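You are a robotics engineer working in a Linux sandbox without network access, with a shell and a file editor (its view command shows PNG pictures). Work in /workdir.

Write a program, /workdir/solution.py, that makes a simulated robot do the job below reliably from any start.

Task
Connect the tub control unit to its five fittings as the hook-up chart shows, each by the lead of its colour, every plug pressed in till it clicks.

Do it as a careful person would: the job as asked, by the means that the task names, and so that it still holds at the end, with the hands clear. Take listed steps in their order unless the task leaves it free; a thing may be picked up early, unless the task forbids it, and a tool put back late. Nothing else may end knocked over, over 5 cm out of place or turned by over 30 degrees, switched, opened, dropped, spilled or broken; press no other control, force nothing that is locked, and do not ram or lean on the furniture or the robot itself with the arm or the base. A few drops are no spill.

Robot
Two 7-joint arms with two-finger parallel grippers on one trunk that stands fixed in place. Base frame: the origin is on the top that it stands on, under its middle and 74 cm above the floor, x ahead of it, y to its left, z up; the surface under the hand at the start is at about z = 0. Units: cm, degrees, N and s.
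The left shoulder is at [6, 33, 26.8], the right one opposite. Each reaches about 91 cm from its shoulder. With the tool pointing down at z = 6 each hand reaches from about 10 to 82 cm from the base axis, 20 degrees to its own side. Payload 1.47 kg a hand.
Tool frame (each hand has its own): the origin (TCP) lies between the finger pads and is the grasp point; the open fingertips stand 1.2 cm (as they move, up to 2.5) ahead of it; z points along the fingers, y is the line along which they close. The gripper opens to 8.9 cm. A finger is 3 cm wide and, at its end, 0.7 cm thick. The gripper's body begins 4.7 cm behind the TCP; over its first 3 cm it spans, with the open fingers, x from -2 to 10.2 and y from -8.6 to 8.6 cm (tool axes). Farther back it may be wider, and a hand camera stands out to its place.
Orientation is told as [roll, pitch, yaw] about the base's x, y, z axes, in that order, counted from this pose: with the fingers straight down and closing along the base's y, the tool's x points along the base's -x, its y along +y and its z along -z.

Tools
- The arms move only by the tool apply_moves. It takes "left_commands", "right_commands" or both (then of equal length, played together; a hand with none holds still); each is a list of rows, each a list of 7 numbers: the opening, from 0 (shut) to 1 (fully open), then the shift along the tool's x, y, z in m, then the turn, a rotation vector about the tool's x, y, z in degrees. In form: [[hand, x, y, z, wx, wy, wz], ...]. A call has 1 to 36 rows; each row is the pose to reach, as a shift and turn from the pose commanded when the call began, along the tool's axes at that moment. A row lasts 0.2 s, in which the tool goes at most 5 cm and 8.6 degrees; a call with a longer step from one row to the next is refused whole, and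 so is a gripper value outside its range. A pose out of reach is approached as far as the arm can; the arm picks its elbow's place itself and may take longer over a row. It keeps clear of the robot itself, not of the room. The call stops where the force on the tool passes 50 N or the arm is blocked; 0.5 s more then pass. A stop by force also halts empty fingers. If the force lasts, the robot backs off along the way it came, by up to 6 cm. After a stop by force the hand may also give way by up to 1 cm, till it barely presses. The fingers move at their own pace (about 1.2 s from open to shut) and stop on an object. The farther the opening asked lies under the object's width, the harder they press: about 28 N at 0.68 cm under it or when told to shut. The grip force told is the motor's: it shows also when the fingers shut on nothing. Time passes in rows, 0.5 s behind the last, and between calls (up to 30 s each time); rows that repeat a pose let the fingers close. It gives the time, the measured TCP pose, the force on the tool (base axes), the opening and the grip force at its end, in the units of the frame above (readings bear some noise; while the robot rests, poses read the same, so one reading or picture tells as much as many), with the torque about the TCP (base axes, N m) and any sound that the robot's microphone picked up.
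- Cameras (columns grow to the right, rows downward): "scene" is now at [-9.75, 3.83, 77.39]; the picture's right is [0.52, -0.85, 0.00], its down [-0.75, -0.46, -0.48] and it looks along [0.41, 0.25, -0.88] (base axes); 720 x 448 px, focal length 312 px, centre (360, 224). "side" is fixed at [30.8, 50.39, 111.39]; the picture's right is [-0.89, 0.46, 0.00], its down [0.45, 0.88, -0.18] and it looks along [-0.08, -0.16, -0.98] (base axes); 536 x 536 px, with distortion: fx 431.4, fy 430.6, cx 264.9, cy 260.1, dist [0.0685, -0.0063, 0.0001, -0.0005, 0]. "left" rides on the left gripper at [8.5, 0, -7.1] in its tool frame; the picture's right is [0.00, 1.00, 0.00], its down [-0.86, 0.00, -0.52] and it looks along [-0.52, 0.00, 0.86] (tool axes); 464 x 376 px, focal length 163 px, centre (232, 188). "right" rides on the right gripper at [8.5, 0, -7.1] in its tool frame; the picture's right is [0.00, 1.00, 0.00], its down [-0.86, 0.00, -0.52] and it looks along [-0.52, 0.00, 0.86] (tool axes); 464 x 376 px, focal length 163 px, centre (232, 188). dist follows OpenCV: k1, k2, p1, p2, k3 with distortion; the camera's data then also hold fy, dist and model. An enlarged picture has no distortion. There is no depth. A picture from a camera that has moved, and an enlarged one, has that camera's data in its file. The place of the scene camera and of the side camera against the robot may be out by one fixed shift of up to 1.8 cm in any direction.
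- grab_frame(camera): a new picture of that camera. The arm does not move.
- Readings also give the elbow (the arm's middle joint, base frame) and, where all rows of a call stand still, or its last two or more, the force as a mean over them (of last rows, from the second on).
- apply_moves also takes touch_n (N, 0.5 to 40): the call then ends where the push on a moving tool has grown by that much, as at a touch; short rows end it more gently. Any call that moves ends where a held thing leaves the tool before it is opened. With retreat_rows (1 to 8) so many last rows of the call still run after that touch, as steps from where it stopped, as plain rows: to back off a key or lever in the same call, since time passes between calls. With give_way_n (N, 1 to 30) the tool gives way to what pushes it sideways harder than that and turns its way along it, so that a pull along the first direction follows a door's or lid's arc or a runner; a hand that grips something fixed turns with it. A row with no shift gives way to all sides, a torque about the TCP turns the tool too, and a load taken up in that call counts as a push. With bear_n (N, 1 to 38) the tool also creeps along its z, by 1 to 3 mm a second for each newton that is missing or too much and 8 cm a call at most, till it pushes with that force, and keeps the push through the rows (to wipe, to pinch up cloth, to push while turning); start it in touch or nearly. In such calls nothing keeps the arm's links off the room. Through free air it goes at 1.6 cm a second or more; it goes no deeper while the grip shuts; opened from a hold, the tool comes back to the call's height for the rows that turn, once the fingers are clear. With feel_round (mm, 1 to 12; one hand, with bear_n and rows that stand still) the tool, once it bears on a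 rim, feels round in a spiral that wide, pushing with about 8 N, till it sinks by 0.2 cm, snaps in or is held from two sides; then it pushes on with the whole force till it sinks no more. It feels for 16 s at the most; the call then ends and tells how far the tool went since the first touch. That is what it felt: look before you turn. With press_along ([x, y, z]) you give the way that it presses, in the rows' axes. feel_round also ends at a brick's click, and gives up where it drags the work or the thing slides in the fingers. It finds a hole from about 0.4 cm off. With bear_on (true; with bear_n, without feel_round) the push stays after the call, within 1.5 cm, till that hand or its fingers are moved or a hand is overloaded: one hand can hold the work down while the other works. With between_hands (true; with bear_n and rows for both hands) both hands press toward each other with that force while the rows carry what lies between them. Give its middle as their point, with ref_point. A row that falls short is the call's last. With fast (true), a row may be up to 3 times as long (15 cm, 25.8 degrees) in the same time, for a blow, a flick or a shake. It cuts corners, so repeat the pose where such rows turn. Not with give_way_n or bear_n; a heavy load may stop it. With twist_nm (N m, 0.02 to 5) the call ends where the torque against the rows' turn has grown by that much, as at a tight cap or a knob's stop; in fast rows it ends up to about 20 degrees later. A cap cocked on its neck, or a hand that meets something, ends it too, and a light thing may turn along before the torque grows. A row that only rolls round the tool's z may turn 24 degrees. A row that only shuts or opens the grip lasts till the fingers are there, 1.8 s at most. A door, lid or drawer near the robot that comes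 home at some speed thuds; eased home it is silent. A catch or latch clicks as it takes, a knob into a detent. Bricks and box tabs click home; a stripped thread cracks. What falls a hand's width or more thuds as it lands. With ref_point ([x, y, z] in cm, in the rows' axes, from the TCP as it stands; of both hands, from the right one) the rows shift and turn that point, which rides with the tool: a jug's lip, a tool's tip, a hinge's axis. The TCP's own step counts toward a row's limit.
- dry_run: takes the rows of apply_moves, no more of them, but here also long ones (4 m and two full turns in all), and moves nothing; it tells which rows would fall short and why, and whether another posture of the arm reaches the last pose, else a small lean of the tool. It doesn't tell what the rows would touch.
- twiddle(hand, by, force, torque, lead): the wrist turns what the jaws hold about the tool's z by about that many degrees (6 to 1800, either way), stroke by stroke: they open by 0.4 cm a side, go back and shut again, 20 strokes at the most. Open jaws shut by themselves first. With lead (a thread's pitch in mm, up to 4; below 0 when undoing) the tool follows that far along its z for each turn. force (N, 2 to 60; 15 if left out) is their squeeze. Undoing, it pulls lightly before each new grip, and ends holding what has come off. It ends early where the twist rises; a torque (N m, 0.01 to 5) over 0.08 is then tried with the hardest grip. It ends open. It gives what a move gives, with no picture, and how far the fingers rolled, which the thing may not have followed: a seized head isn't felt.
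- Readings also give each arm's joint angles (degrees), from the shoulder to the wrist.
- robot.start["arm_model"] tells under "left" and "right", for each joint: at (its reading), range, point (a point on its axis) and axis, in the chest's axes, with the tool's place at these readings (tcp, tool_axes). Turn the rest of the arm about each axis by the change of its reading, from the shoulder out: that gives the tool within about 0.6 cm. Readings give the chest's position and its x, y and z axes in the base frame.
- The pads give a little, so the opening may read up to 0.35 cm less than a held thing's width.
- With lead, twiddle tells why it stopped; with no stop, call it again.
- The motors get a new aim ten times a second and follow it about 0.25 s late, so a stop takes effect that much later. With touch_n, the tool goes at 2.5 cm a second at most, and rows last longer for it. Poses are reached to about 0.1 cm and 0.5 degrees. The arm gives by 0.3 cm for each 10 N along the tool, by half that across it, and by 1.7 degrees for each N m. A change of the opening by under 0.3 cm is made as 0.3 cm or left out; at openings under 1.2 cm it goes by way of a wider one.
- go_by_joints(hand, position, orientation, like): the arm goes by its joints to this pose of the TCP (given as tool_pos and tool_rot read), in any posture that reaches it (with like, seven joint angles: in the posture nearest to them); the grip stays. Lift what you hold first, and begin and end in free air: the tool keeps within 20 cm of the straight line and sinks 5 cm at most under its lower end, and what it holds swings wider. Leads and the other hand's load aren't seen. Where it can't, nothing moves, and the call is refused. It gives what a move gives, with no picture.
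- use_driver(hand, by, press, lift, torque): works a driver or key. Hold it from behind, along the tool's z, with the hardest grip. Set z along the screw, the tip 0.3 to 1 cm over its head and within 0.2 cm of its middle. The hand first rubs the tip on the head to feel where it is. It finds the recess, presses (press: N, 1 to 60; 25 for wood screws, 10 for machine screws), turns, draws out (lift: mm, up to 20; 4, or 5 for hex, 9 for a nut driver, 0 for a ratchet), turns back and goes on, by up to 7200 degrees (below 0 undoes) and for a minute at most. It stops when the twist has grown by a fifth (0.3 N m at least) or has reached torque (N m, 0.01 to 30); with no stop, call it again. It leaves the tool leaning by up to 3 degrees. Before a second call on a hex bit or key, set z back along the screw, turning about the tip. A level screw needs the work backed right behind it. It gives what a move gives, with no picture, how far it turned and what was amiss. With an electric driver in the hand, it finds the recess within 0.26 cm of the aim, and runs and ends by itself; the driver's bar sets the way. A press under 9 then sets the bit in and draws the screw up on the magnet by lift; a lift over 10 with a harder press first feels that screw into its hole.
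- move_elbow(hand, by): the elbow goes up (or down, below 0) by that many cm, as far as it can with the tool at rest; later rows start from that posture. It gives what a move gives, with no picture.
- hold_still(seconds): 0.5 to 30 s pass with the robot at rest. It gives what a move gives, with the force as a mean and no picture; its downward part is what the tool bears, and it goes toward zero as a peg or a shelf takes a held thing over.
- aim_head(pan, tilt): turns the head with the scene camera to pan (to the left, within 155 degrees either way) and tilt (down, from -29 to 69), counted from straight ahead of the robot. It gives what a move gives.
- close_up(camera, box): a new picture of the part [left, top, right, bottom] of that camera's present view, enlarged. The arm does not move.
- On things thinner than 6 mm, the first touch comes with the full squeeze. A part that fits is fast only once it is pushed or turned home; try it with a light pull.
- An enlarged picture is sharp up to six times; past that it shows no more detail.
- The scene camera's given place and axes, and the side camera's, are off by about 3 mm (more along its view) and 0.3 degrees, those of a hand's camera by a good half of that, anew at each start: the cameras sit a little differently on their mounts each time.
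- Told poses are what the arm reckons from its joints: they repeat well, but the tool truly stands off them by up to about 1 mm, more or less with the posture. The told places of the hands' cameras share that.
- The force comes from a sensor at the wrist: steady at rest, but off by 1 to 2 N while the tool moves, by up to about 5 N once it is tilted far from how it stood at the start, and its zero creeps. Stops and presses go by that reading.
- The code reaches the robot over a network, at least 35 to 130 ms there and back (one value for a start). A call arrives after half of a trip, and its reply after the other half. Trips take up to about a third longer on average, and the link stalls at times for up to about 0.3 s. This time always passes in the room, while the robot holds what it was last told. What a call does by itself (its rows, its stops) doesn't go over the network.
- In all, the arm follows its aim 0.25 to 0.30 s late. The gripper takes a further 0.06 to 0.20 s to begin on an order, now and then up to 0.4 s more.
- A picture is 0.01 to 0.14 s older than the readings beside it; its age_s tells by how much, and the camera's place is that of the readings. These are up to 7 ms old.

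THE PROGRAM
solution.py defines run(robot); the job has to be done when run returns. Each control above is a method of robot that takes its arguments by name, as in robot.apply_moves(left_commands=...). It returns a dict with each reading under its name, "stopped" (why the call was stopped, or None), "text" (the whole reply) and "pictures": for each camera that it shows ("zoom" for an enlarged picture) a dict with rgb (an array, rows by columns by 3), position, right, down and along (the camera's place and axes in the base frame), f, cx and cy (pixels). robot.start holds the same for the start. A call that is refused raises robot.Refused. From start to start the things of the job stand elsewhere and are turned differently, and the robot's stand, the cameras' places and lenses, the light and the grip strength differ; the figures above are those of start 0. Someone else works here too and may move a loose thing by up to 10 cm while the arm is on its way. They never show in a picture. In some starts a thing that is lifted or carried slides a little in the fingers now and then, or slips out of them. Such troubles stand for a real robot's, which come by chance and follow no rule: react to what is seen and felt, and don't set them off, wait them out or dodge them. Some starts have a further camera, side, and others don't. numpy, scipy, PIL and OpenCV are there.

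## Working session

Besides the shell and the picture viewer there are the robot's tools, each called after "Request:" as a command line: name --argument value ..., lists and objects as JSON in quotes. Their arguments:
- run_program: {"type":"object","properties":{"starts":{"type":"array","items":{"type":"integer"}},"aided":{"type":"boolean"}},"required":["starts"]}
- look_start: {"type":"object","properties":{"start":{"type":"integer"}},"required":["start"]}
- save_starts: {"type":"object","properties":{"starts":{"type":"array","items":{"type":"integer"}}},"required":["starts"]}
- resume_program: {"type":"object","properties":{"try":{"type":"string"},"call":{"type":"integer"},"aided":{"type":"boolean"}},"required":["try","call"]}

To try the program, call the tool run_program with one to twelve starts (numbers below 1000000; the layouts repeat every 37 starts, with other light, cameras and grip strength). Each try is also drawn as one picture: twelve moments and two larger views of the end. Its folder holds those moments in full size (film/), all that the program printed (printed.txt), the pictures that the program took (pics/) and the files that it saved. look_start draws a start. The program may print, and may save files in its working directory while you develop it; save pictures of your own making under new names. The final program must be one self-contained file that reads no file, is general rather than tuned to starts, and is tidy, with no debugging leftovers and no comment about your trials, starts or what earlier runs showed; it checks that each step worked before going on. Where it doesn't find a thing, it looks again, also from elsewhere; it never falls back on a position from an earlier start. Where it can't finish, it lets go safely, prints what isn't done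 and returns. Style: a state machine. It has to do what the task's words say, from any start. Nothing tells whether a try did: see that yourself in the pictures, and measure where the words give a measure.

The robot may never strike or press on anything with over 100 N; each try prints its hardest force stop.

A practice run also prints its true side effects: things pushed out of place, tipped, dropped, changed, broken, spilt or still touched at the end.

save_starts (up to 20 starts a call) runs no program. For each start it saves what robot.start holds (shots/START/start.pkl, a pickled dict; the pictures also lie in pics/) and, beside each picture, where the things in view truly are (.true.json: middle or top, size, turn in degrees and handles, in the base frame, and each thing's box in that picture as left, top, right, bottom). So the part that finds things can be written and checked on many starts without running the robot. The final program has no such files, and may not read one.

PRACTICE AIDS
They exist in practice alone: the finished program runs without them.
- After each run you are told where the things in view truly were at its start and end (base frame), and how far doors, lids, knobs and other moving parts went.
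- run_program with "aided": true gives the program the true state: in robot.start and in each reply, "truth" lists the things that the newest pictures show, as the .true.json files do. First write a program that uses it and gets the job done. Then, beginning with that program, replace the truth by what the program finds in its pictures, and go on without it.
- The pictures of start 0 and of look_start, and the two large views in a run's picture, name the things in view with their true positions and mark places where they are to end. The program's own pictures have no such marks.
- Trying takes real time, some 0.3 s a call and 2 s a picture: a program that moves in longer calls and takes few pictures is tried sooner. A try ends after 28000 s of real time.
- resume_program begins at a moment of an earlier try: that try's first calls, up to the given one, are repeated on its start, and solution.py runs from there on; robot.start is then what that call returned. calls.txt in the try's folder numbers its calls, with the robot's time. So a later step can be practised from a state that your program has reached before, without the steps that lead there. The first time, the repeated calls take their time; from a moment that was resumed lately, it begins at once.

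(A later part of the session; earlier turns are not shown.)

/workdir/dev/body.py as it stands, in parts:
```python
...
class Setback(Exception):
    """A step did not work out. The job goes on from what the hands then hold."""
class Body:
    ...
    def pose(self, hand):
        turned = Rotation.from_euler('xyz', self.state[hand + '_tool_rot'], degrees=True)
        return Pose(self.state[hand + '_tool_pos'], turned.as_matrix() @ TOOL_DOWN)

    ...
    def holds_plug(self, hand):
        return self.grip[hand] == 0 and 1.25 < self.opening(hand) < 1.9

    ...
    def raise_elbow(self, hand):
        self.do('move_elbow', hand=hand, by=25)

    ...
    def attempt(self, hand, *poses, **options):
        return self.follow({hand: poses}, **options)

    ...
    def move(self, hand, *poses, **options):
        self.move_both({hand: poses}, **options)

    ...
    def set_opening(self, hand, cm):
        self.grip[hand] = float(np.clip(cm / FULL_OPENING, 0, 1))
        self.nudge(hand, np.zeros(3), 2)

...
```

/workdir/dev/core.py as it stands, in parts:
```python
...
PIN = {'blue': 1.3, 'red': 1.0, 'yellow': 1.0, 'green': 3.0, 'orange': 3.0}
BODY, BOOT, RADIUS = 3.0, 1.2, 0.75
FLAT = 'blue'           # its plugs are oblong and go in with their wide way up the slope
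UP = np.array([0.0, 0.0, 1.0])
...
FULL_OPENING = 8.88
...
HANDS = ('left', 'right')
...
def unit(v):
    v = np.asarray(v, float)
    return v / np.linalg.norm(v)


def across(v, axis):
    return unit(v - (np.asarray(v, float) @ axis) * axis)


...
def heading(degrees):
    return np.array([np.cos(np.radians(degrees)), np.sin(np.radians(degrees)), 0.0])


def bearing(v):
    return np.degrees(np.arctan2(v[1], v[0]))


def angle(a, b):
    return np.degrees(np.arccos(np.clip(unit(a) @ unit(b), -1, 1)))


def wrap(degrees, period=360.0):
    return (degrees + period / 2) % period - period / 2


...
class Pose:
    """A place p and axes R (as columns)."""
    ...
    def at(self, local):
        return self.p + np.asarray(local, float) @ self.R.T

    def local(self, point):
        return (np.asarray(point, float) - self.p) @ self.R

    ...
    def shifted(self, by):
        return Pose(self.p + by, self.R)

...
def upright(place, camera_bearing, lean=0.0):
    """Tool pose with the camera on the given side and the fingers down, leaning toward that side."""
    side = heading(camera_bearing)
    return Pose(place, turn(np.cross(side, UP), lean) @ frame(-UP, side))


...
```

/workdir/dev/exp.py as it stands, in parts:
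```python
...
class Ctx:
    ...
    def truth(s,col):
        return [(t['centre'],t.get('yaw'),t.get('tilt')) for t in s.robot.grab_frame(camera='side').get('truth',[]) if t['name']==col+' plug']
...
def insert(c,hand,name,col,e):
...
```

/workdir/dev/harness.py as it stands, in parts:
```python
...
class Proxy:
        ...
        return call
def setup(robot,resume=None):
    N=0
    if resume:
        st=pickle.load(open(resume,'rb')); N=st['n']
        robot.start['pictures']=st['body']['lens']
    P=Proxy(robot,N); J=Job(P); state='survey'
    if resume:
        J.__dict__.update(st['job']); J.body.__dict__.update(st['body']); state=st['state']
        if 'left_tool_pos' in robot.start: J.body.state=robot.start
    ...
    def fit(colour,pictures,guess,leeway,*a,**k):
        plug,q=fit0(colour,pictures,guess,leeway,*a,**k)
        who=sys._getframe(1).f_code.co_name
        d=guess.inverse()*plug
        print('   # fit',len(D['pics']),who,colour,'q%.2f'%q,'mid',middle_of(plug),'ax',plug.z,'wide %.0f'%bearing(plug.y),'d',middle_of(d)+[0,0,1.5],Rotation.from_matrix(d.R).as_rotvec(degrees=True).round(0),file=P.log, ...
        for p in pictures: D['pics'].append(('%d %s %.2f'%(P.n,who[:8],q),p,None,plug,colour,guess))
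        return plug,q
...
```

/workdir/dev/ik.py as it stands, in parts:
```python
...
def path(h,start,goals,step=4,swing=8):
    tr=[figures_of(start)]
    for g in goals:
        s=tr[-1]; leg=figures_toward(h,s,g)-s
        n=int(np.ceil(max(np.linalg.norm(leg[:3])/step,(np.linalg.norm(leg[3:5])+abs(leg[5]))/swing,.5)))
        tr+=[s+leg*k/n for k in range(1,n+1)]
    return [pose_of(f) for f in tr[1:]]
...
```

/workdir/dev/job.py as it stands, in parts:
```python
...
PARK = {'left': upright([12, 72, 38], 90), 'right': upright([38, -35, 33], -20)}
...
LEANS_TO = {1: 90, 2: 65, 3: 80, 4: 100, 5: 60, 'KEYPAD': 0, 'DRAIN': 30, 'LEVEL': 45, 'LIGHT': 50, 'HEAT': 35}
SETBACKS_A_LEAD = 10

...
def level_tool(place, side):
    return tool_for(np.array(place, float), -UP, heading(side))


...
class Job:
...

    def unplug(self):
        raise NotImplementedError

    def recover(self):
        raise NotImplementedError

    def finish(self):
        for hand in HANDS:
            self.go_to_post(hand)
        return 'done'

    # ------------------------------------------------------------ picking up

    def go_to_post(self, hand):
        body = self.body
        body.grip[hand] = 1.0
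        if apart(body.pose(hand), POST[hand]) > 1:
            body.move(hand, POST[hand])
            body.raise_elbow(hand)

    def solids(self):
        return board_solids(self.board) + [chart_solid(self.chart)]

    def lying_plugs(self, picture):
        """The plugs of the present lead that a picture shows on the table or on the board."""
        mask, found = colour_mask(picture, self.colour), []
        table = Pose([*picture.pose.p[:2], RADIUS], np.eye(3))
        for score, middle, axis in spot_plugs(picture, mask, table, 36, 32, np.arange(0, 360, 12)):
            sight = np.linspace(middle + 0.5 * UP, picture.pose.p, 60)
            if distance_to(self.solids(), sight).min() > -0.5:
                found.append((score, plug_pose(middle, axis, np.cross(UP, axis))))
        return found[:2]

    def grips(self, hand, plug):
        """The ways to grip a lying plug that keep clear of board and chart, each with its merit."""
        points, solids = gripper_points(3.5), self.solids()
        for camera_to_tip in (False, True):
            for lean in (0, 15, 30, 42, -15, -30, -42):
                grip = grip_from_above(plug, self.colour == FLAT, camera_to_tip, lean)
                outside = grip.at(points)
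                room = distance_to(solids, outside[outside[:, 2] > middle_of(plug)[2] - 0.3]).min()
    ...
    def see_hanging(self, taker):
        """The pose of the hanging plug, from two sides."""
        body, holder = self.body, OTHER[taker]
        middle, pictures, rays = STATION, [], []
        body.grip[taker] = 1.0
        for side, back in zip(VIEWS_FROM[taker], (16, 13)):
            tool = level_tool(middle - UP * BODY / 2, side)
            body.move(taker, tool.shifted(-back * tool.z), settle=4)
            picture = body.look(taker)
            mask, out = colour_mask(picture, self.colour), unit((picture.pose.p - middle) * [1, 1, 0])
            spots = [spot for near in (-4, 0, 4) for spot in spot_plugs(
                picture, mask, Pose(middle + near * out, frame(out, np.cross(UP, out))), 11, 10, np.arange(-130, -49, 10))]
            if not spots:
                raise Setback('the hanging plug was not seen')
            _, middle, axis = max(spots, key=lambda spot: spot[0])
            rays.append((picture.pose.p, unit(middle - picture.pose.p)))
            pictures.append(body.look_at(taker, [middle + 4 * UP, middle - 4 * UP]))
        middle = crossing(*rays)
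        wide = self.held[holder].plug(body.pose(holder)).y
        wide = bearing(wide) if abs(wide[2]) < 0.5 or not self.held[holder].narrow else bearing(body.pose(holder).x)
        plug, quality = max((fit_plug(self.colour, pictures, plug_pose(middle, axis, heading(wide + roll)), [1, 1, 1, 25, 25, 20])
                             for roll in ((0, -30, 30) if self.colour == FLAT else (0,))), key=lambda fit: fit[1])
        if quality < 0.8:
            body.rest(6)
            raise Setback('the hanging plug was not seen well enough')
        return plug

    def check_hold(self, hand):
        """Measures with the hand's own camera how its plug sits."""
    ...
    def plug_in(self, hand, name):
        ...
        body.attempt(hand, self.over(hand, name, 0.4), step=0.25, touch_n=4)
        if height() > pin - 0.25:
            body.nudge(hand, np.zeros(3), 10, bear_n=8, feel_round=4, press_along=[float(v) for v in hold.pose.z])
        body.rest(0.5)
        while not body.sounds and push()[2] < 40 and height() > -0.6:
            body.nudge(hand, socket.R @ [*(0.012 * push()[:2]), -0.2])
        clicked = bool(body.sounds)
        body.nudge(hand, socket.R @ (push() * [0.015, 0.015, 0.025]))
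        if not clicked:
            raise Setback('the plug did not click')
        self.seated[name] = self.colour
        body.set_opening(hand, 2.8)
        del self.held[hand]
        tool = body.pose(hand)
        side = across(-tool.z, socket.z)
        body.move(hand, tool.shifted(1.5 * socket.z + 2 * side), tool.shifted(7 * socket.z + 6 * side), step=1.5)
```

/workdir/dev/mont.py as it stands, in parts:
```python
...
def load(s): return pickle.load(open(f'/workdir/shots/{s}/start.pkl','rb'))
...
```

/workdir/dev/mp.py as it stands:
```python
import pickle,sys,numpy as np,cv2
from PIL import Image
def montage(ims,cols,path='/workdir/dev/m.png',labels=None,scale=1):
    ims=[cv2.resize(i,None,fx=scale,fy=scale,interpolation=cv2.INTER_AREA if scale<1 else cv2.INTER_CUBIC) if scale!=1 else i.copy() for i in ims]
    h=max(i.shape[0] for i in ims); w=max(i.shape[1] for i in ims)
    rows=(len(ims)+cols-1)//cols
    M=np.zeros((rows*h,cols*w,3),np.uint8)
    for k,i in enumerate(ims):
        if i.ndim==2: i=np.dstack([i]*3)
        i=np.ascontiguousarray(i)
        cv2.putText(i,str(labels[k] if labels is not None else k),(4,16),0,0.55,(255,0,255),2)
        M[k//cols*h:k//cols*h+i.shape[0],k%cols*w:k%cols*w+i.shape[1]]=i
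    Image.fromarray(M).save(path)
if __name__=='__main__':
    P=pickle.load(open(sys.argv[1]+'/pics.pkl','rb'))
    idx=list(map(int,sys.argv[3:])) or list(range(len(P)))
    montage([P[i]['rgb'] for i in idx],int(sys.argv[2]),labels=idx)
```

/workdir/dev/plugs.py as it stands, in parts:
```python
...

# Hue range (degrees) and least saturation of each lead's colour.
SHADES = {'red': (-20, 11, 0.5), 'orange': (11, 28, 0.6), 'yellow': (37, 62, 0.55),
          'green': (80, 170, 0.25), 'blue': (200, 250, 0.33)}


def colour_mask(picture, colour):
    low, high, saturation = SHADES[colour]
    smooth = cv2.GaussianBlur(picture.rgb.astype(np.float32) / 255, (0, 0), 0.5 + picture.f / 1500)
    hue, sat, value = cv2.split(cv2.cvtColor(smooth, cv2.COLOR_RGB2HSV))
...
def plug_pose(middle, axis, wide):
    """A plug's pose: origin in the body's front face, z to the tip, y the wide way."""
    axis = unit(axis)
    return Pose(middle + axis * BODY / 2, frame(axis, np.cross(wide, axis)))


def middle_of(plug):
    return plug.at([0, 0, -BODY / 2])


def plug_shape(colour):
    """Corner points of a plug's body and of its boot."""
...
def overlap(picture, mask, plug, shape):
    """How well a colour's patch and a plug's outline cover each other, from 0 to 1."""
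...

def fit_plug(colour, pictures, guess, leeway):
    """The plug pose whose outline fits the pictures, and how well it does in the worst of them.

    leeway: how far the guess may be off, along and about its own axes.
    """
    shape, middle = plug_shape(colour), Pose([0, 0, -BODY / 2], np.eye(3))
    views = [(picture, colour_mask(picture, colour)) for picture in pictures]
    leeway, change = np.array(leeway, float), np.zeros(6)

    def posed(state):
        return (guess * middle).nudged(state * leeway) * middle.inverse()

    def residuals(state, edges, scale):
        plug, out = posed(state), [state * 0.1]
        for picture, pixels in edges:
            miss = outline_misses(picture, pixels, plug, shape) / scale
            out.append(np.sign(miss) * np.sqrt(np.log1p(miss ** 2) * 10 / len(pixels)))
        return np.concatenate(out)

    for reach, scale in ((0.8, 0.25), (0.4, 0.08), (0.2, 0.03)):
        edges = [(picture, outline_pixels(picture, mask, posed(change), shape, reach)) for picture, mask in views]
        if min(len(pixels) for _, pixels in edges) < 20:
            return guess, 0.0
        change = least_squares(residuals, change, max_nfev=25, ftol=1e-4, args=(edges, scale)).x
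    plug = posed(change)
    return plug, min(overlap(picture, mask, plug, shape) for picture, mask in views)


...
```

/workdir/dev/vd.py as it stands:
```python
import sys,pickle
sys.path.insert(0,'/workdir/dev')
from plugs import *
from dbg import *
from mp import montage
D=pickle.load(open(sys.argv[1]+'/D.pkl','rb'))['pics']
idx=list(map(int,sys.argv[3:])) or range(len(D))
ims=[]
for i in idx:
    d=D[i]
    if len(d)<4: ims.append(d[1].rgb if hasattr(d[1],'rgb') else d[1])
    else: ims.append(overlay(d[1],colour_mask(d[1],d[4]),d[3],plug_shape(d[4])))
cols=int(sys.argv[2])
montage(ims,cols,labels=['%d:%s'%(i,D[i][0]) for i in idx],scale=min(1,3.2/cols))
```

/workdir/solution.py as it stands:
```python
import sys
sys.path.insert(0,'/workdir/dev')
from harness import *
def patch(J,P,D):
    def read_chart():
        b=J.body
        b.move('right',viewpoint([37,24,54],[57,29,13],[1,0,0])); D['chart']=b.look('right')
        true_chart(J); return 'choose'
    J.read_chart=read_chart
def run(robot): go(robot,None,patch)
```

View /workdir/dev/m.png

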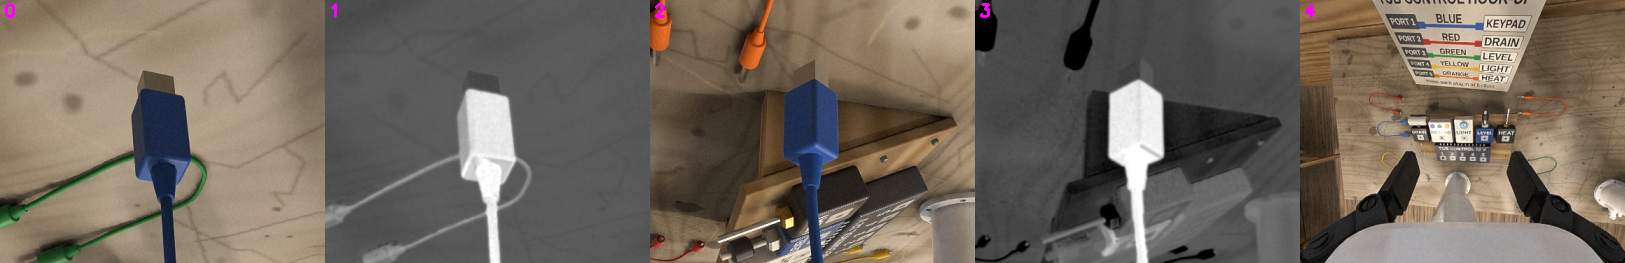

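```bash
cd /workdir; python3 - <<'E'
s=open('dev/plugs.py').read()
s=s.replace('''# Hue range (degrees) and least saturation of each lead's colour.
SHADES = {'red': (-20, 11, 0.5), 'orange': (11, 28, 0.6), 'yellow': (37, 62, 0.55),
          'green': (80, 170, 0.25), 'blue': (200, 250, 0.33)}


def colour_mask(picture, colour):
    low, high, saturation = SHADES[colour]
''','''# Hue range (degrees) of each lead's colour, and its least saturation: as a rule, and where it shines.
SHADES = {'red': (-20, 11, 0.5, 0.4), 'orange': (11, 28, 0.6, 0.52), 'yellow': (37, 62, 0.55, 0.45),
          'green': (80, 170, 0.25, 0.15), 'blue': (200, 260, 0.33, 0.14)}


def colour_mask(picture, colour, pale=False):
    low, high, saturation = *SHADES[colour][:2], SHADES[colour][2 + pale]
''')
s=s.replace('''def fit_plug(colour, pictures, guess, leeway):
    """The plug pose whose outline fits the pictures, and how well it does in the worst of them.

    leeway: how far the guess may be off, along and about its own axes.
    """
    shape, middle = plug_shape(colour), Pose([0, 0, -BODY / 2], np.eye(3))
    views = [(picture, colour_mask(picture, colour)) for picture in pictures]
''','''def fit_plug(colour, pictures, guess, leeway):
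    """The plug pose whose outline fits the pictures, and how well it does in the worst of them.

    leeway: how far the guess may be off, along and about its own axes.
    """
    return max((fit_outline(plug_shape(colour), [(picture, colour_mask(picture, colour, pale)) for picture in pictures],
                            guess, leeway) for pale in (False, True)), key=lambda fit: fit[1])


def fit_outline(shape, views, guess, leeway):
    middle = Pose([0, 0, -BODY / 2], np.eye(3))
''')
open('dev/plugs.py','w').write(s)

s=open('dev/job.py').read()
s=s.replace('''        plug, quality = max((fit_plug(self.colour, pictures, plug_pose(middle, axis, heading(wide + roll)), [1, 1, 1, 25, 25, 20])
                             for roll in ((0, -30, 30) if self.colour == FLAT else (0,))), key=lambda fit: fit[1])
''','''        fits = [fit_plug(self.colour, pictures, plug_pose(middle, axis, heading(wide + roll)), [1, 1, 1, 25, 25, 20])
                for roll in ((0, -30, 30) if self.colour == FLAT else (0,))]
        plug, quality = max(fits, key=lambda fit: fit[1] - abs(wrap(bearing(fit[0].y) - wide, 180)) / 1500)
''')
s=s.replace('''    def unplug(self):
        raise NotImplementedError

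    def recover(self):
        raise NotImplementedError
''','''    def unplug(self):
        """Takes the port's plug out again, as the lead's other end can only be taken well when it hangs."""
        body, socket = self.body, self.socket(self.port)
        hold = self.seated_hold
        if 'right' not in self.held:
            body.move('right', PARK['right'])
        else:
            body.move('right', level_tool([socket.p[0] + 8, socket.p[1] - 19, 19], -60), step=3.0)
        grip = self.left_at
        side = across(-grip.z, socket.z)
        body.grip['left'] = 2.8 / FULL_OPENING
        body.move('left', upright([30, 62, 38], 60), grip.shifted(7 * socket.z + 6 * side + [5, 6, 14]))
        body.raise_elbow('left')
        body.move('left', grip.shifted(7 * socket.z + 6 * side), grip.shifted(1.5 * socket.z + 2 * side), step=3.0)
        body.move('left', grip, step=1.0, touch_n=12)
        body.set_opening('left', 0)
        if not body.holds_plug('left'):
            raise Setback('the fingers did not close on the plug')
        body.move('left', grip.shifted((PIN[self.colour] + 2) * socket.z), step=0.4)
        if not body.holds_plug('left'):
            raise Setback('the plug stayed in its socket')
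        del self.seated[self.port]
        self.held['left'] = hold
        self.check_hold('left')
        body.move('left', grip.shifted(10 * socket.z), step=3.0)
        return 'choose'

    def recover(self):
        """Brings the empty hands up into free air, and gives a lead up that has gone wrong too often."""
        body = self.body
        self.held = {hand: hold for hand, hold in self.held.items() if body.holds_plug(hand)}
        if self.setbacks > SETBACKS_A_LEAD:
            return 'done'
        for hand in HANDS:
            tool = body.pose(hand)
            if hand not in self.held and tool.p[2] < 30:
                if body.grip[hand] == 0:
                    body.set_opening(hand, 3.5)
                back = tool.shifted(6 * (UP if tool.p[2] < 8 else unit(UP * 0.3 - tool.z)))
                body.attempt(hand, back, Pose([*back.p[:2], max(back.p[2], 32)], back.R), step=3.0)
        return 'choose' if self.board else 'survey'
''')
s=s.replace('''        if not clicked:
            raise Setback('the plug did not click')
        self.seated[name] = self.colour
''','''        if not clicked:
            body.move(hand, body.pose(hand).shifted((pin + 2) * socket.z), step=0.5)
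            raise Setback('the plug did not click')
        self.seated[name] = self.colour
        if hand == 'left':
            self.left_at, self.seated_hold = body.pose(hand), hold
''')
s=s.replace("SETBACKS_A_LEAD = 10","SETBACKS_A_LEAD = 3")
open('dev/job.py','w').write(s)

s=open('dev/harness.py').read()
s=s.replace('''round(0),file=P.log,flush=True)''','''round(0),vs_truth(P,colour,plug),file=P.log,flush=True)''')
s=s.replace('''def setup(''','''def vs_truth(P,colour,plug):
    if not P.truth: return ''
    T=[t for t in (P.truth if isinstance(P.truth,list) else P.truth['things']) if t['name']==colour+' plug']
    if not T: return ''
    c=plug.at([0,0,(PIN[colour]-4.2)/2]); t=min(T,key=lambda t:np.linalg.norm(c-t['centre']))
    return 'TRUE-mine %s yaw %s tilt %s (mine %.0f)'%(plug.local(t['centre'])-plug.local(c),t.get('yaw'),t.get('tilt'),angle(plug.z,-UP))
def setup(''')
open('dev/harness.py','w').write(s)
s=open('dev/vd.py').read()
s=s.replace("colour_mask(d[1],d[4])","max((colour_mask(d[1],d[4],k) for k in (0,1)),key=lambda m:overlap(d[1],m,d[3],plug_shape(d[4])))")
open('dev/vd.py','w').write(s)
s=open('solution.py').read()
s=s.replace("[37,24,54],[57,29,13]","[35,26,55],[62,29,16]")
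open('solution.py','w').write(s)
E
python3 - <<'E'
import sys,pickle,time
sys.path.insert(0,'/workdir/dev')
from harness import *
D=pickle.load(open('/workdir/runs/023_start0/D.pkl','rb'))['pics']
for i in (2,4,6):
    t=time.time(); p,q=fit_plug('blue',[D[i][1],D[i+1][1]],D[i][5],[1,1,1,25,25,20]); print(middle_of(p),p.z,bearing(p.y),q,time.time()-t)
E
```

```text
[ 39.53 -14.38  15.8 ] [ 0.    0.07 -1.  ] -124.81137727481025 0.9505201012088839 0.18666434288024902
[ 39.58 -14.54  15.86] [ 0.02  0.01 -1.  ] 166.30948045131942 0.8476648626979355 0.21090936660766602
[ 39.53 -14.38  15.8 ] [ 0.    0.07 -1.  ] -124.81195872680965 0.9505154639175257 0.15424585342407227
```

Request:
run_program --starts '[0,1,2,3]' --aided true

```text
start 0: the program ran to its end; ended at 182 s after 96 calls; force stops 0; side effects: ctl blue lead a is still touched; ctl blue lead is still touched; picture: runs/024_start0/film.png
truly, at the start (base frame, cm): red lead middle [47.4, 72.2, 0.3]; red plug middle [41.7, 63.5, 0.7], turned 166.0 degrees; red plug middle [48.2, 61.8, 0.7], turned 166.0 degrees; blue lead middle [33.0, 69.2, 0.3]; blue plug middle [30.0, 59.0, 0.8], turned -178.0 degrees; blue plug middle [36.8, 59.3, 0.8], turned -178.0 degrees; yellow lead middle [15.7, 67.5, 0.3]; yellow plug middle [8.6, 59.8, 0.7], turned 156.0 degrees; yellow plug middle [14.8, 57.1, 0.7], turned 156.0 degrees; green lead middle [16.9, -4.7, 0.3]; green plug middle [10.9, 5.1, 0.8], turned 14.0 degrees; green plug middle [17.5, 6.8, 0.8], turned 14.0 degrees; orange lead middle [42.8, -7.1, 0.3]; orange plug middle [40.3, 4.0, 0.8], turned -4.0 degrees; orange plug middle [47.1, 3.5, 0.8], turned -4.0 degrees; hook-up chart middle [60.0, 30.8, 13.4], turned -97.0 degrees
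truly, at the end (base frame, cm): red lead middle [47.4, 72.2, 0.3]; red plug middle [41.7, 63.5, 0.7], turned 166.0 degrees; red plug middle [48.2, 61.8, 0.7], turned 166.0 degrees; blue lead middle [17.5, 34.6, 18.9]; blue plug middle [26.3, 33.6, 20.3], turned -172.0 degrees; blue plug middle [19.9, 38.7, 6.7], turned 0.0 degrees; yellow lead middle [15.7, 67.5, 0.3]; yellow plug middle [8.6, 59.8, 0.7], turned 156.0 degrees; yellow plug middle [14.8, 57.1, 0.7], turned 156.0 degrees; green lead middle [16.9, -4.7, 0.3]; green plug middle [10.9, 5.1, 0.8], turned 14.0 degrees; green plug middle [17.5, 6.8, 0.8], turned 14.0 degrees; orange lead middle [42.8, -7.1, 0.3]; orange plug middle [40.3, 4.0, 0.8], turned -4.0 degrees; orange plug middle [47.1, 3.5, 0.8], turned -4.0 degrees; hook-up chart middle [60.0, 30.8, 13.4], turned -97.0 degrees
[0 t0 r0] survey 
[23 t35 r64] pick blue
[35 t58 r116] take blue
[49 t89 r221] let_hang blue
[54 t105 r276] take blue
Setback in "take": the hanging plug was not seen well enough
[62 t122 r339] recover blue
[63 t124 r345] take blue
[73 t138 r383] plug_port blue
[93 t178 r529] plug_fitting blue
Setback in "plug_fitting": a pose was out of reach
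[94 t180 r536] recover blue
[94 t180 r536] plug_fitting blue
Setback in "plug_fitting": a pose was out of reach
[95 t181 r540] recover blue
[95 t181 r540] plug_fitting blue
Setback in "plug_fitting": a pose was out of reach
[96 t182 r543] recover blue
END n 96 t 181.8 seated [1]

start 1: the program ran to its end; ended at 175 s after 99 calls; force stops 0; side effects: ctl blue lead b is still touched; picture: runs/024_start1/film.png
truly, at the start (base frame, cm): red lead middle [53.5, 56.7, 0.3]; red plug middle [52.9, 46.3, 0.7], turned -165.0 degrees; red plug middle [59.4, 48.1, 0.7], turned -165.0 degrees; blue lead middle [36.5, 68.8, 0.3]; blue plug middle [31.3, 59.6, 0.8], turned 169.0 degrees; blue plug middle [37.9, 58.3, 0.8], turned 169.0 degrees; yellow lead middle [21.9, 69.4, 0.3]; yellow plug middle [15.4, 61.2, 0.7], turned 161.0 degrees; yellow plug middle [21.8, 58.9, 0.7], turned 161.0 degrees; green lead middle [10.7, -11.1, 0.3]; green plug middle [10.8, 0.3, 0.8], turned -18.0 degrees; green plug middle [17.3, -1.8, 0.8], turned -18.0 degrees; orange lead middle [29.1, -7.7, 0.3]; orange plug middle [32.3, 3.3, 0.8], turned -34.0 degrees; orange plug middle [38.0, -0.5, 0.8], turned -34.0 degrees; hook-up chart middle [56.9, 17.0, 13.4], turned -101.0 degrees
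truly, at the end (base frame, cm): red lead middle [53.5, 56.7, 0.3]; red plug middle [52.9, 46.3, 0.7], turned -165.0 degrees; red plug middle [59.4, 48.1, 0.7], turned -165.0 degrees; blue lead middle [23.3, 40.2, 19.1]; blue plug middle [20.0, 38.8, 6.7], turned 0.0 degrees; blue plug middle [26.1, 34.7, 20.3], turned -174.0 degrees; yellow lead middle [21.9, 69.4, 0.3]; yellow plug middle [15.4, 61.2, 0.7], turned 161.0 degrees; yellow plug middle [21.8, 58.9, 0.7], turned 161.0 degrees; green lead middle [10.7, -11.1, 0.3]; green plug middle [10.8, 0.3, 0.8], turned -18.0 degrees; green plug middle [17.3, -1.8, 0.8], turned -18.0 degrees; orange lead middle [29.1, -7.7, 0.3]; orange plug middle [32.3, 3.3, 0.8], turned -34.0 degrees; orange plug middle [38.0, -0.5, 0.8], turned -34.0 degrees; hook-up chart middle [58.5, 15.8, 13.4], turned -95.0 degrees
[0 t0 r0] survey 
[23 t33 r60] pick blue
[35 t55 r112] take blue
[49 t84 r215] let_hang blue
[54 t100 r273] take blue
Setback in "take": the hanging plug was not seen well enough
[62 t118 r336] recover blue
[63 t120 r344] take blue
[73 t133 r384] plug_port blue
[96 t171 r556] plug_fitting blue
Setback in "plug_fitting": a pose was out of reach
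[97 t173 r563] recover blue
[97 t173 r563] plug_fitting blue
Setback in "plug_fitting": a pose was out of reach
[98 t174 r566] recover blue
[98 t174 r566] plug_fitting blue
Setback in "plug_fitting": a pose was out of reach
[99 t174 r568] recover blue
END n 99 t 174.5 seated [1]

start 2: the program ran to its end; ended at 175 s after 98 calls; force stops 0; side effects: ctl blue lead b is still touched; picture: runs/024_start2/film.png
truly, at the start (base frame, cm): red lead middle [45.5, 74.7, 0.3]; red plug middle [39.7, 66.0, 0.7], turned 165.0 degrees; red plug middle [46.2, 64.3, 0.7], turned 165.0 degrees; blue lead middle [34.2, 68.3, 0.3]; blue plug middle [30.2, 58.4, 0.8], turned 177.0 degrees; blue plug middle [37.0, 58.0, 0.8], turned 177.0 degrees; yellow lead middle [15.8, 68.0, 0.3]; yellow plug middle [18.4, 57.8, 0.7], turned -147.0 degrees; yellow plug middle [24.1, 61.5, 0.7], turned -147.0 degrees; green lead middle [19.0, -8.5, 0.3]; green plug middle [20.8, 2.8, 0.8], turned -27.0 degrees; green plug middle [26.9, -0.3, 0.8], turned -27.0 degrees; orange lead middle [38.5, -13.1, 0.3]; orange plug middle [32.4, -3.4, 0.8], turned 15.0 degrees; orange plug middle [38.9, -1.6, 0.8], turned 15.0 degrees; hook-up chart middle [57.8, 30.8, 13.4], turned -103.0 degrees
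truly, at the end (base frame, cm): red lead middle [45.5, 74.7, 0.3]; red plug middle [39.7, 66.0, 0.7], turned 165.0 degrees; red plug middle [46.2, 64.3, 0.7], turned 165.0 degrees; blue lead middle [23.2, 40.7, 18.9]; blue plug middle [20.0, 38.8, 6.7], turned 0.0 degrees; blue plug middle [25.9, 35.5, 20.4], turned -175.0 degrees; yellow lead middle [15.8, 68.0, 0.3]; yellow plug middle [18.4, 57.8, 0.7], turned -147.0 degrees; yellow plug middle [24.1, 61.5, 0.7], turned -147.0 degrees; green lead middle [19.0, -8.5, 0.3]; green plug middle [20.8, 2.8, 0.8], turned -27.0 degrees; green plug middle [26.9, -0.3, 0.8], turned -27.0 degrees; orange lead middle [38.5, -13.1, 0.3]; orange plug middle [32.4, -3.4, 0.8], turned 15.0 degrees; orange plug middle [38.9, -1.6, 0.8], turned 15.0 degrees; hook-up chart middle [57.8, 30.8, 13.4], turned -103.0 degrees
[0 t0 r0] survey 
[23 t33 r61] pick blue
[35 t56 r111] take blue
[49 t85 r216] let_hang blue
[54 t102 r277] take blue
Setback in "take": the hanging plug was not seen well enough
[62 t119 r339] recover blue
[63 t121 r346] take blue
[73 t134 r386] plug_port blue
[95 t171 r548] plug_fitting blue
Setback in "plug_fitting": a pose was out of reach
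[96 t173 r556] recover blue
[96 t173 r556] plug_fitting blue
Setback in "plug_fitting": a pose was out of reach
[97 t174 r560] recover blue
[97 t174 r560] plug_fitting blue
Setback in "plug_fitting": a pose was out of reach
[98 t175 r562] recover blue
END n 98 t 174.8 seated [1]

start 3: the program ran to its end; ended at 189 s after 105 calls; force stops 0; side effects: ctl blue lead b is still touched; picture: runs/024_start3/film.png
truly, at the start (base frame, cm): red lead middle [43.9, 65.0, 0.3]; red plug middle [44.2, 54.5, 0.7], turned -160.0 degrees; red plug middle [50.5, 56.8, 0.7], turned -160.0 degrees; blue lead middle [34.0, 65.9, 0.3]; blue plug middle [30.8, 55.9, 0.8], turned -179.0 degrees; blue plug middle [37.6, 55.9, 0.8], turned -179.0 degrees; yellow lead middle [14.1, 64.0, 0.3]; yellow plug middle [17.0, 53.9, 0.7], turned -145.0 degrees; yellow plug middle [22.6, 57.8, 0.7], turned -145.0 degrees; green lead middle [29.4, -12.2, 0.3]; green plug middle [22.3, -3.2, 0.8], turned 21.0 degrees; green plug middle [28.7, -0.8, 0.8], turned 21.0 degrees; orange lead middle [43.7, -6.1, 0.3]; orange plug middle [43.1, 5.3, 0.8], turned -14.0 degrees; orange plug middle [49.6, 3.6, 0.8], turned -14.0 degrees
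truly, at the end (base frame, cm): red lead middle [43.9, 65.0, 0.3]; red plug middle [50.5, 56.8, 0.7], turned -160.0 degrees; blue lead middle [23.6, 39.7, 18.9]; blue plug middle [20.0, 38.8, 6.7], turned 1.0 degrees; blue plug middle [26.2, 33.9, 20.2], turned -173.0 degrees; yellow lead middle [14.1, 64.0, 0.3]; yellow plug middle [17.0, 53.9, 0.7], turned -145.0 degrees; yellow plug middle [22.6, 57.8, 0.7], turned -145.0 degrees; green lead middle [29.4, -12.2, 0.3]; green plug middle [22.3, -3.2, 0.8], turned 21.0 degrees; green plug middle [28.7, -0.8, 0.8], turned 21.0 degrees; orange lead middle [43.7, -6.1, 0.3]; orange plug middle [43.1, 5.3, 0.8], turned -14.0 degrees; orange plug middle [49.6, 3.6, 0.8], turned -14.0 degrees; hook-up chart middle [64.9, 21.5, 13.4], turned -93.0 degrees
[0 t0 r0] survey 
[23 t34 r60] pick blue
Setback in "pick": there is no room round the plug
[31 t44 r78] recover blue
[32 t47 r81] pick blue
[44 t66 r128] take blue
[58 t96 r228] let_hang blue
[63 t113 r286] take blue
Setback in "take": the hanging plug was not seen well enough
[71 t130 r352] recover blue
[72 t132 r356] take blue
[82 t146 r393] plug_port blue
[103 t186 r571] plug_fitting blue
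Setback in "plug_fitting": a pose was out of reach
[104 t188 r578] recover blue
[104 t188 r578] plug_fitting blue
Setback in "plug_fitting": a pose was out of reach
[105 t189 r580] recover blue
END n 105 t 188.8 seated [1]
```

```bash
cd /workdir; sed -n '/take blue/,$p' runs/024_start1/log.txt | grep -v "close_up\|grab_frame" | cut -c1-235
```

```text
   # [35 t55 r112] take blue
36 apply_moves t58.9 | r n16 p[37.94, -35.06, 32.86] F[0.1, -0.2, -0.1] w8.88 q[-121, 48, 139, 127, -29, 92, 48] 
37 move_elbow t60.3 | r n0 p[37.96, -35.01, 32.91] F[-0.2, -0.1, 0.0] w8.88 q[-159, 33, 162, 129, -10, 83, 27] 
38 apply_moves t65.9 | l n25 p[34.37, 37.82, 53.98] F[0.3, -0.1, 0.1] w1.75 q[-1, -33, -5, 97, -3, 103, -2] 
39 apply_moves t71.9 | l n27 p[33.5, -8.78, 46.8] F[0.2, 0.1, -0.1] w1.75 q[21, -4, 34, 86, 1, 83, 6] 
40 apply_moves t74.5 | r n10 p[48.39, -17.15, 33.07] F[0.0, 0.1, 0.1] w8.88 q[-147, -30, 144, 66, 31, 126, 22] 
43 apply_moves t78.4 | r n16 p[40.33, -23.62, 26.5] F[0.0, -0.2, -0.6] w8.88 q[-140, 20, 137, 131, 26, 78, 64] 
   # fit 2 see_hanging blue q0.94 mid [ 37.92 -15.17  15.31] ax [-0.07  0.01 -1.  ] wide -153 d [-0.1   0.21 -0.28] [-3. -3. 13.] TRUE-mine [0.02 0.02 0.06] yaw -155.0 tilt 5 (mine 4)
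   # fit 4 see_hanging blue q0.94 mid [ 37.92 -15.17  15.31] ax [-0.07  0.01 -1.  ] wide -153 d [ 0.02  0.23 -0.28] [ -4.  -2. -17.] TRUE-mine [0.02 0.02 0.06] yaw -155.0 tilt 5 (mine 4)
   # fit 6 see_hanging blue q0.94 mid [ 37.92 -15.17  15.31] ax [-0.07  0.01 -1.  ] wide -153 d [-0.19  0.13 -0.28] [-3. -3. 43.] TRUE-mine [0.02 0.02 0.06] yaw -155.0 tilt 5 (mine 4)
46 apply_moves t81.0 | r n7 p[40.09, -19.27, 17.01] F[0.2, 0.3, -0.8] w4.99 q[-129, -1, 130, 131, 37, 77, 47] 
47 apply_moves t82.5 | r n5 p[38.3, -15.69, 17.16] F[-0.1, 0.0, -0.6] w4.99 q[-125, 4, 132, 135, 37, 72, 52] 
48 apply_moves t84.3 | r n2 p[38.31, -15.69, 17.16] F[0.0, -0.2, -0.4] w1.73 q[-125, 4, 132, 135, 37, 72, 52] 
   # fit 8 check_hold blue q0.57 mid [ 37.91 -15.22  15.26] ax [-0.06 -0.03 -1.  ] wide -153 d [0.05 0.02 0.05] [ 0.  2. -0.] TRUE-mine [0.07 0.04 0.02] yaw -154.0 tilt 4 (mine 4)
   # [49 t84 r215] let_hang blue
50 apply_moves t89.9 | l n24 p[35.5, -0.28, 27.02] F[0.3, -0.2, -0.1] w1.68 q[20, -19, 26, 132, 12, 51, -11] | r n24 p[43.5, -17.85, 42.04] F[-0.1, -0.2, -0.0] w1.73 q[-113, 23, 154, 109, -29, 88, 78] 
51 apply_moves t91.5 | l n2 p[35.5, -0.28, 27.02] F[0.3, -0.2, 0.0] w4.99 q[20, -19, 26, 132, 12, 51, -11] 
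52 apply_moves t93.0 | l n5 p[34.16, 7.66, 31.97] F[0.1, 0.3, 0.3] w4.99 q[20, -33, 16, 135, 14, 63, -20] 
53 move_elbow t93.9 | l n0 p[34.17, 7.65, 31.97] F[0.4, -0.2, 0.2] w4.99 q[20, -33, 16, 135, 14, 63, -20] 
54 hold_still t100.5 
   # [54 t100 r273] take blue
55 apply_moves t103.2 | l n11 p[36.2, 2.26, 32.6] F[0.2, 0.0, 0.2] w8.88 q[10, -27, 23, 131, 34, 59, 38] 
56 apply_moves t106.8 | l n15 p[37.97, -3.08, 33.19] F[0.2, 0.2, 0.2] w8.88 q[4, -20, 28, 128, 52, 57, 98] 
59 apply_moves t110.6 | l n15 p[43.74, -8.23, 22.98] F[0.2, 0.2, 0.1] w8.88 q[8, 28, 31, 90, 26, 77, 69] 
   # fit 9 see_hanging blue q0.02 mid [ 36.26 -19.99   5.08] ax [-0.01  0.03 -1.  ] wide -92 d [-0.26 -0.16 -0.34] [ 12. -18. -34.] TRUE-mine [ 4.34 -5.15 -7.56] yaw 30.0 tilt 20 (mine 2)
   # fit 11 see_hanging blue q0.02 mid [ 36.24 -19.92   5.25] ax [-0.02  0.18 -0.98] wide 179 d [-0.33 -0.04 -0.52] [ -8. -28.  27.] TRUE-mine [-6.05 -4.32 -6.63] yaw 30.0 tilt 20 (mine 10)
   # fit 13 see_hanging blue q0.02 mid [ 36.34 -20.     5.12] ax [-0.04  0.09 -0.99] wide -90 d [-0.06 -0.27 -0.36] [ 20. -16.  -6.] TRUE-mine [ 4.16 -5.46 -7.34] yaw 30.0 tilt 20 (mine 6)
62 hold_still t118.0 
   # SETBACK the hanging plug was not seen well enough
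   # [62 t118 r336] recover blue
63 apply_moves t119.8 | l n6 p[46.0, -6.27, 32.05] F[0.1, 0.0, 0.2] w8.88 q[7, 28, 30, 76, 25, 91, 74] 
   # [63 t120 r344] take blue
64 apply_moves t123.3 | l n15 p[38.04, -3.13, 33.08] F[0.2, -0.1, 0.3] w8.88 q[3, -20, 30, 128, 53, 57, 97] 
67 apply_moves t127.3 | l n15 p[46.55, -8.22, 24.26] F[0.6, 0.1, 0.2] w8.88 q[8, 33, 32, 82, 22, 81, 71] 
   # fit 15 see_hanging blue q0.93 mid [ 39.55 -13.95  12.75] ax [ 0.09 -0.25 -0.96] wide -152 d [ 0.03  0.12 -0.24] [-5. -6. 25.] TRUE-mine [ 0.05 -0.03  0.01] yaw 30.0 tilt 17 (mine 15)
   # fit 17 see_hanging blue q0.93 mid [ 39.55 -13.95  12.75] ax [ 0.09 -0.25 -0.96] wide -152 d [ 0.09  0.09 -0.24] [-6. -4. -4.] TRUE-mine [ 0.05 -0.03  0.01] yaw 30.0 tilt 17 (mine 15)
   # fit 19 see_hanging blue q0.87 mid [ 39.55 -13.92  12.78] ax [ 0.14 -0.22 -0.96] wide -57 d [-0.02  0.09 -0.28] [  3.  -4. -40.] TRUE-mine [-0.01  0.07  0.05] yaw 30.0 tilt 17 (mine 15)
70 apply_moves t129.9 | l n7 p[43.38, -11.25, 14.33] F[0.1, 0.0, -0.1] w4.99 q[6, 37, 36, 96, 27, 62, 46] 
71 apply_moves t131.5 | l n5 p[39.84, -13.28, 14.56] F[0.2, 0.0, 0.1] w4.99 q[8, 34, 37, 101, 30, 58, 47] 
72 apply_moves t133.3 | l n2 p[39.85, -13.27, 14.55] F[0.2, 0.0, 0.2] w1.49 q[8, 34, 37, 101, 29, 58, 47] 
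   # fit 21 check_hold blue q0.45 mid [ 39.55 -14.01  12.72] ax [ 0.12 -0.23 -0.96] wide -151 d [ 0.   -0.03  0.04] [2. 0. 0.] TRUE-mine [ 0.01 -0.05 -0.02] yaw 28.0 tilt 16 (mine 15)
   # [73 t133 r384] plug_port blue
74 apply_moves t136.4 | l n12 p[36.39, 5.37, 30.33] F[0.2, 0.4, 0.2] w1.49 q[-8, 2, 33, 107, 31, 96, 51] | r n12 p[39.29, -14.46, 30.37] F[0.3, 0.1, -0.6] w1.73 q[-106, 14, 119, 117, 24, 88, 62] 
75 move_elbow t137.3 | l n0 p[36.39, 5.36, 30.32] F[0.4, 0.0, -0.1] w1.49 q[-8, 2, 33, 107, 31, 96, 51] 
76 move_elbow t138.5 | r n0 p[39.29, -14.46, 30.35] F[0.2, -0.1, -0.5] w1.73 q[-129, 8, 140, 116, 30, 91, 57] 
77 apply_moves t141.7 | l n13 p[33.12, 36.83, 29.53] F[0.5, 0.6, -0.2] w1.51 q[-20, -6, 15, 114, -3, 112, -6] | r n13 p[34.88, 17.3, 28.38] F[0.2, 0.3, -0.5] w1.68 q[-105, -12, 150, 104, 50, 64, 83] 
78 move_elbow t142.6 | l n0 p[33.12, 36.8, 29.53] F[0.5, 0.2, -0.2] w1.51 q[-20, -6, 15, 114, -3, 112, -6] 
79 move_elbow t143.5 | r n0 p[34.86, 17.3, 28.37] F[0.1, -0.2, -0.6] w1.68 q[-105, -12, 150, 104, 50, 64, 83] 
80 apply_moves t146.0 | l n10 p[15.46, 38.85, 17.71] F[0.0, 0.0, -0.5] w1.51 q[-25, -69, 3, 170, -2, 93, -24] | r n10 p[28.9, 19.37, 22.42] F[0.0, -0.0, -0.8] w1.68 q[-98, -11, 152, 114, 56, 52, 81] 
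81 apply_moves t148.0 | l n7 p[18.67, 38.83, 10.64] F[0.8, 0.3, -0.2] w1.51 q[-22, -54, 6, 176, 0, 71, -20] 
   # fit 22 check_hold blue q0.83 mid [19.01 38.82  8.69] ax [ 0.46 -0.   -0.89] wide 180 d [ 0.02 -0.07  0.03] [2. 0. 0.] TRUE-mine [ 0.02  0.01 -0.06] yaw 0.0 tilt 23 (mine 27)
83 apply_moves t149.8 | l n5 p[18.88, 38.81, 10.39] F[0.4, 0.0, -0.2] w1.51 q[-22, -53, 7, 176, 0, 70, -19] 
84 apply_moves t151.6 | l n9 p[19.29, 38.83, 9.63] F[-0.3, -0.6, 0.8] w1.51 q[-22, -50, 7, 177, 0, 67, -19] stopped in row 6 (left hand): the force on the tool changed by as much as was asked; the commanded pose now lies on the row's l
85 hold_still t152.7 
86 apply_moves t153.8 | l n3 p[19.31, 38.81, 9.57] F[-1.9, -0.8, 4.3] w1.51 q[-22, -50, 7, 177, 0, 67, -19] 
87 apply_moves t155.0 | l n3 p[19.37, 38.84, 9.48] F[-4.2, 0.2, 6.8] w1.51 q[-22, -49, 7, 176, 0, 66, -19] 
88 apply_moves t156.2 | l n3 p[19.46, 38.83, 9.2] F[-4.0, -0.1, 6.1] w1.49 q[-22, -48, 7, 176, 0, 66, -19] 
89 apply_moves t157.4 | l n3 p[19.52, 38.84, 9.16] F[-7.3, -0.1, 11.5] w1.49 q[-22, -47, 7, 176, 0, 65, -19] 
90 apply_moves t158.6 | l n3 p[19.57, 38.83, 9.06] F[-9.1, -0.5, 14.9] w1.49 q[-22, -47, 7, 176, 0, 65, -19] 
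91 apply_moves t159.7 | l n3 p[19.65, 38.83, 8.79] F[-8.2, -0.8, 14.0] w1.49 q[-22, -46, 7, 177, 0, 64, -19] 
92 apply_moves t160.9 | l n3 p[19.69, 38.83, 8.67] F[-7.3, 1.5, 12.2] w1.49 q[-22, -46, 7, 177, 0, 64, -18] heard: snap
93 apply_moves t162.1 | l n3 p[19.65, 38.85, 8.66] F[2.2, -0.7, 1.6] w1.49 q[-22, -47, 7, 177, 0, 64, -19] 
94 apply_moves t163.5 | l n2 p[19.54, 38.85, 8.56] F[0.9, 0.0, 0.5] w2.81 q[-22, -46, 7, 177, 0, 64, -19] 
95 apply_moves t165.8 | l n9 p[22.02, 38.82, 17.5] F[0.2, 0.4, 0.0] w2.81 q[-22, -49, 6, 163, 0, 81, -18] 
96 apply_moves t171.0 | l n23 p[11.79, 71.92, 37.98] F[0.1, 0.4, -0.1] w2.81 q[-55, -17, -22, 108, -6, 88, 14] 
   # [96 t171 r556] plug_fitting blue
97 apply_moves t173.0 | r n10 p[25.45, 34.24, 22.2] F[0.0, 0.4, -0.7] w1.68 q[-71, -30, 144, 103, 46, 13, 118] right hand out of reach, approached as far as the arm can: row 7 (row 7: the arm would meet the other arm; short by 0.9 cm a
   # SETBACK a pose was out of reach
   # [97 t173 r563] recover blue
   # [97 t173 r563] plug_fitting blue
98 apply_moves t173.8 | r n4 p[25.42, 34.2, 22.15] F[0.0, 0.2, -0.7] w1.68 q[-71, -30, 144, 103, 46, 13, 118] right hand out of reach, approached as far as the arm can: row 1 (row 1: the arm would meet the other arm; short by 1.6 cm an
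   # SETBACK a pose was out of reach
   # [98 t174 r566] recover blue
   # [98 t174 r566] plug_fitting blue
99 apply_moves t174.5 | r n4 p[25.42, 34.2, 22.15] F[0.0, 0.0, -0.7] w1.68 q[-71, -30, 144, 103, 46, 13, 118] right hand out of reach, approached as far as the arm can: row 1 (row 1: the arm would meet the other arm; short by 1.6 cm an
   # SETBACK a pose was out of reach
   # [99 t174 r568] recover blue
```

```bash
cd /workdir; python3 dev/vd.py runs/024_start1 5 8 15 16 21 22; sed -n '1,30p' runs/024_start1/log.txt | grep -v "close_up\|grab_frame" | cut -c1-200;  grep -h "fit\|SETB" runs/024_start3/log.txt | head -4 | cut -c1-200; python3 -c "
import pickle,numpy as np
M=pickle.load(open('shots/0/start.pkl','rb'))['arm_model']; print(M['left']['range'])
for s in range(0,37,3):
    S=pickle.load(open('shots/%d/start.pkl'%s,'rb')); print(s,np.round(S['left_joint angles']),np.round(S['right_joint angles']))
"
```

```text
   # [0 t0 r0] survey 
1 apply_moves t3.4 | l n14 p[32.01, 61.98, 36.03] F[-0.0, 0.2, 0.1] w8.88 q[-28, -18, -17, 112, -5, 85, 47] | r n14 p[30.01, 17.97, 35.04] F[-0.2, 0.1, 0.0] w8.88 q[48, 20, 23, 73, -8, 89, -111] 
5 apply_moves t8.6 | r n19 p[26.5, 7.4, 29.24] F[0.0, -0.0, -0.4] w8.88 q[39, -22, 15, 136, 36, 47, -56] 
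8 apply_moves t10.8 | r n7 p[25.24, 2.07, 16.68] F[-0.3, -0.1, -0.9] w8.88 q[55, -21, -2, 161, 104, 30, -131] 
11 apply_moves t13.5 | r n10 p[31.97, -20.06, 35.86] F[-0.2, -0.8, 0.5] w8.88 q[21, -36, 3, 127, 2, 89, -66] 
12 apply_moves t16.1 | l n10 p[28.9, 37.23, 37.67] F[-0.2, -0.3, 0.4] w8.88 q[-23, -32, -8, 123, 19, 109, 66] 
15 apply_moves t20.5 | l n18 p[26.71, 37.16, 34.24] F[0.1, 0.2, 0.0] w8.88 q[2, -32, -16, 125, 2, 109, -12] 
18 apply_moves t23.9 | l n13 p[25.82, 25.86, 34.78] F[0.0, -0.0, -0.1] w8.88 q[19, -33, 10, 126, -8, 109, -19] 
21 apply_moves t29.1 | l n22 p[32.0, 61.99, 36.02] F[0.1, 0.2, 0.2] w8.88 q[-25, -18, -19, 112, -6, 85, 47] 
22 apply_moves t33.2 | r n18 p[32.01, 26.81, 44.45] F[0.1, 0.5, 0.0] w8.88 q[57, 38, 49, 44, -64, 100, 84] 
   # [23 t33 r60] pick blue
24 apply_moves t37.5 | r n18 p[31.99, 2.02, 35.98] F[-0.0, -0.1, -0.1] w8.88 q[-38, 34, 114, 102, -30, 92, -11] 
25 move_elbow t38.8 | r n0 p[31.99, 2.03, 35.94] F[-0.1, -0.1, -0.2] w8.88 q[-64, 15, 126, 104, -12, 85, -26] 
27 dry_run every row is in reach
28 apply_moves t41.5 | l n8 p[30.79, 54.44, 24.01] F[0.2, 0.3, -0.1] w3.53 q[-22, -30, -16, 142, -9, 67, 51] 
   # fit 0 pick blue q0.94 mid [37.6  55.81  0.47] ax [ 0.   -0.97  0.23] wide -2 d [ 0.28 -0.15 -0.08] [  7. -13.  -9.] TRUE-mine [-0.34 -0.04 -0.06] yaw -179.0 tilt 90 (mine 103)
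   # SETBACK there is no room round the plug
   # fit 2 pick blue q0.95 mid [30.78 55.9   0.71] ax [ 0.01 -1.    0.04] wide 1 d [ 0.04 -0.08 -0.04] [ 5. -2. -3.] TRUE-mine [-0.09  0.01 -0.05] yaw -179.0 tilt 90 (mine 92)
   # fit 4 see_hanging blue q0.94 mid [ 38.14 -15.58  16.95] ax [-0.07  0.01 -1.  ] wide -154 d [ 0.01  0.01 -0.49] [-3. -3. 14.] TRUE-mine [ 0.04 -0.05 -0.01] yaw -155.0 tilt 4 (mine 4)
[[-175.0, 175.0], [-116.0, 118.0], [-175.0, 175.0], [-3.0, 181.0], [-175.0, 175.0], [-95.0, 178.0], [-175.0, 175.0]]
0 [-87. -15.  -2. 114.  -0.  81.  92.] [  44.    3.    4.   98.   -0.   79. -132.]
3 [-52. -42.  16. 124.  11.  97. 141.] [  52.   -3.    4.   94.    0.   88. -124.]
6 [-85. -14.  -3. 105.  -1.  89.  92.] [  30.   11.   12.   92.   -2.   78. -137.]
9 [-43. -22.   8. 113.   3.  88. 144.] [  48.   -4.    7.   97.    0.   87. -125.]
12 [-88. -14.  -0. 107.  -0.  87.  91.] [  46.    6.    4.   98.   -0.   76. -130.]
15 [-45. -40.  12. 124.   8.  96. 146.] [  51.   -4.    4.   96.    0.   88. -125.]
18 [-33. -18.   6. 117.   2.  81. 153.] [  35.   12.    7.   90.   -2.   78. -137.]
21 [-84. -15.  -4. 113.  -1.  82.  92.] [  52.   -2.    5.   95.    0.   87. -124.]
24 [-37. -32.  12. 123.   6.  88. 153.] [  35.   12.    8.   88.   -2.   80. -137.]
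27 [-87. -14.  -1. 107.  -0.  87.  92.] [  44.    4.    5.  102.   -0.   74. -131.]
30 [-48. -40.  18. 124.  11.  94. 147.] [  46.    6.    4.   99.   -0.   76. -130.]
33 [-48. -24.  11. 123.   5.  80. 142.] [  44.    2.    4.  100.   -0.   77. -132.]
36 [-87. -15.  -1. 122.  -0.  73.  92.] [  44.    6.    6.  101.   -1.   74. -130.]
```

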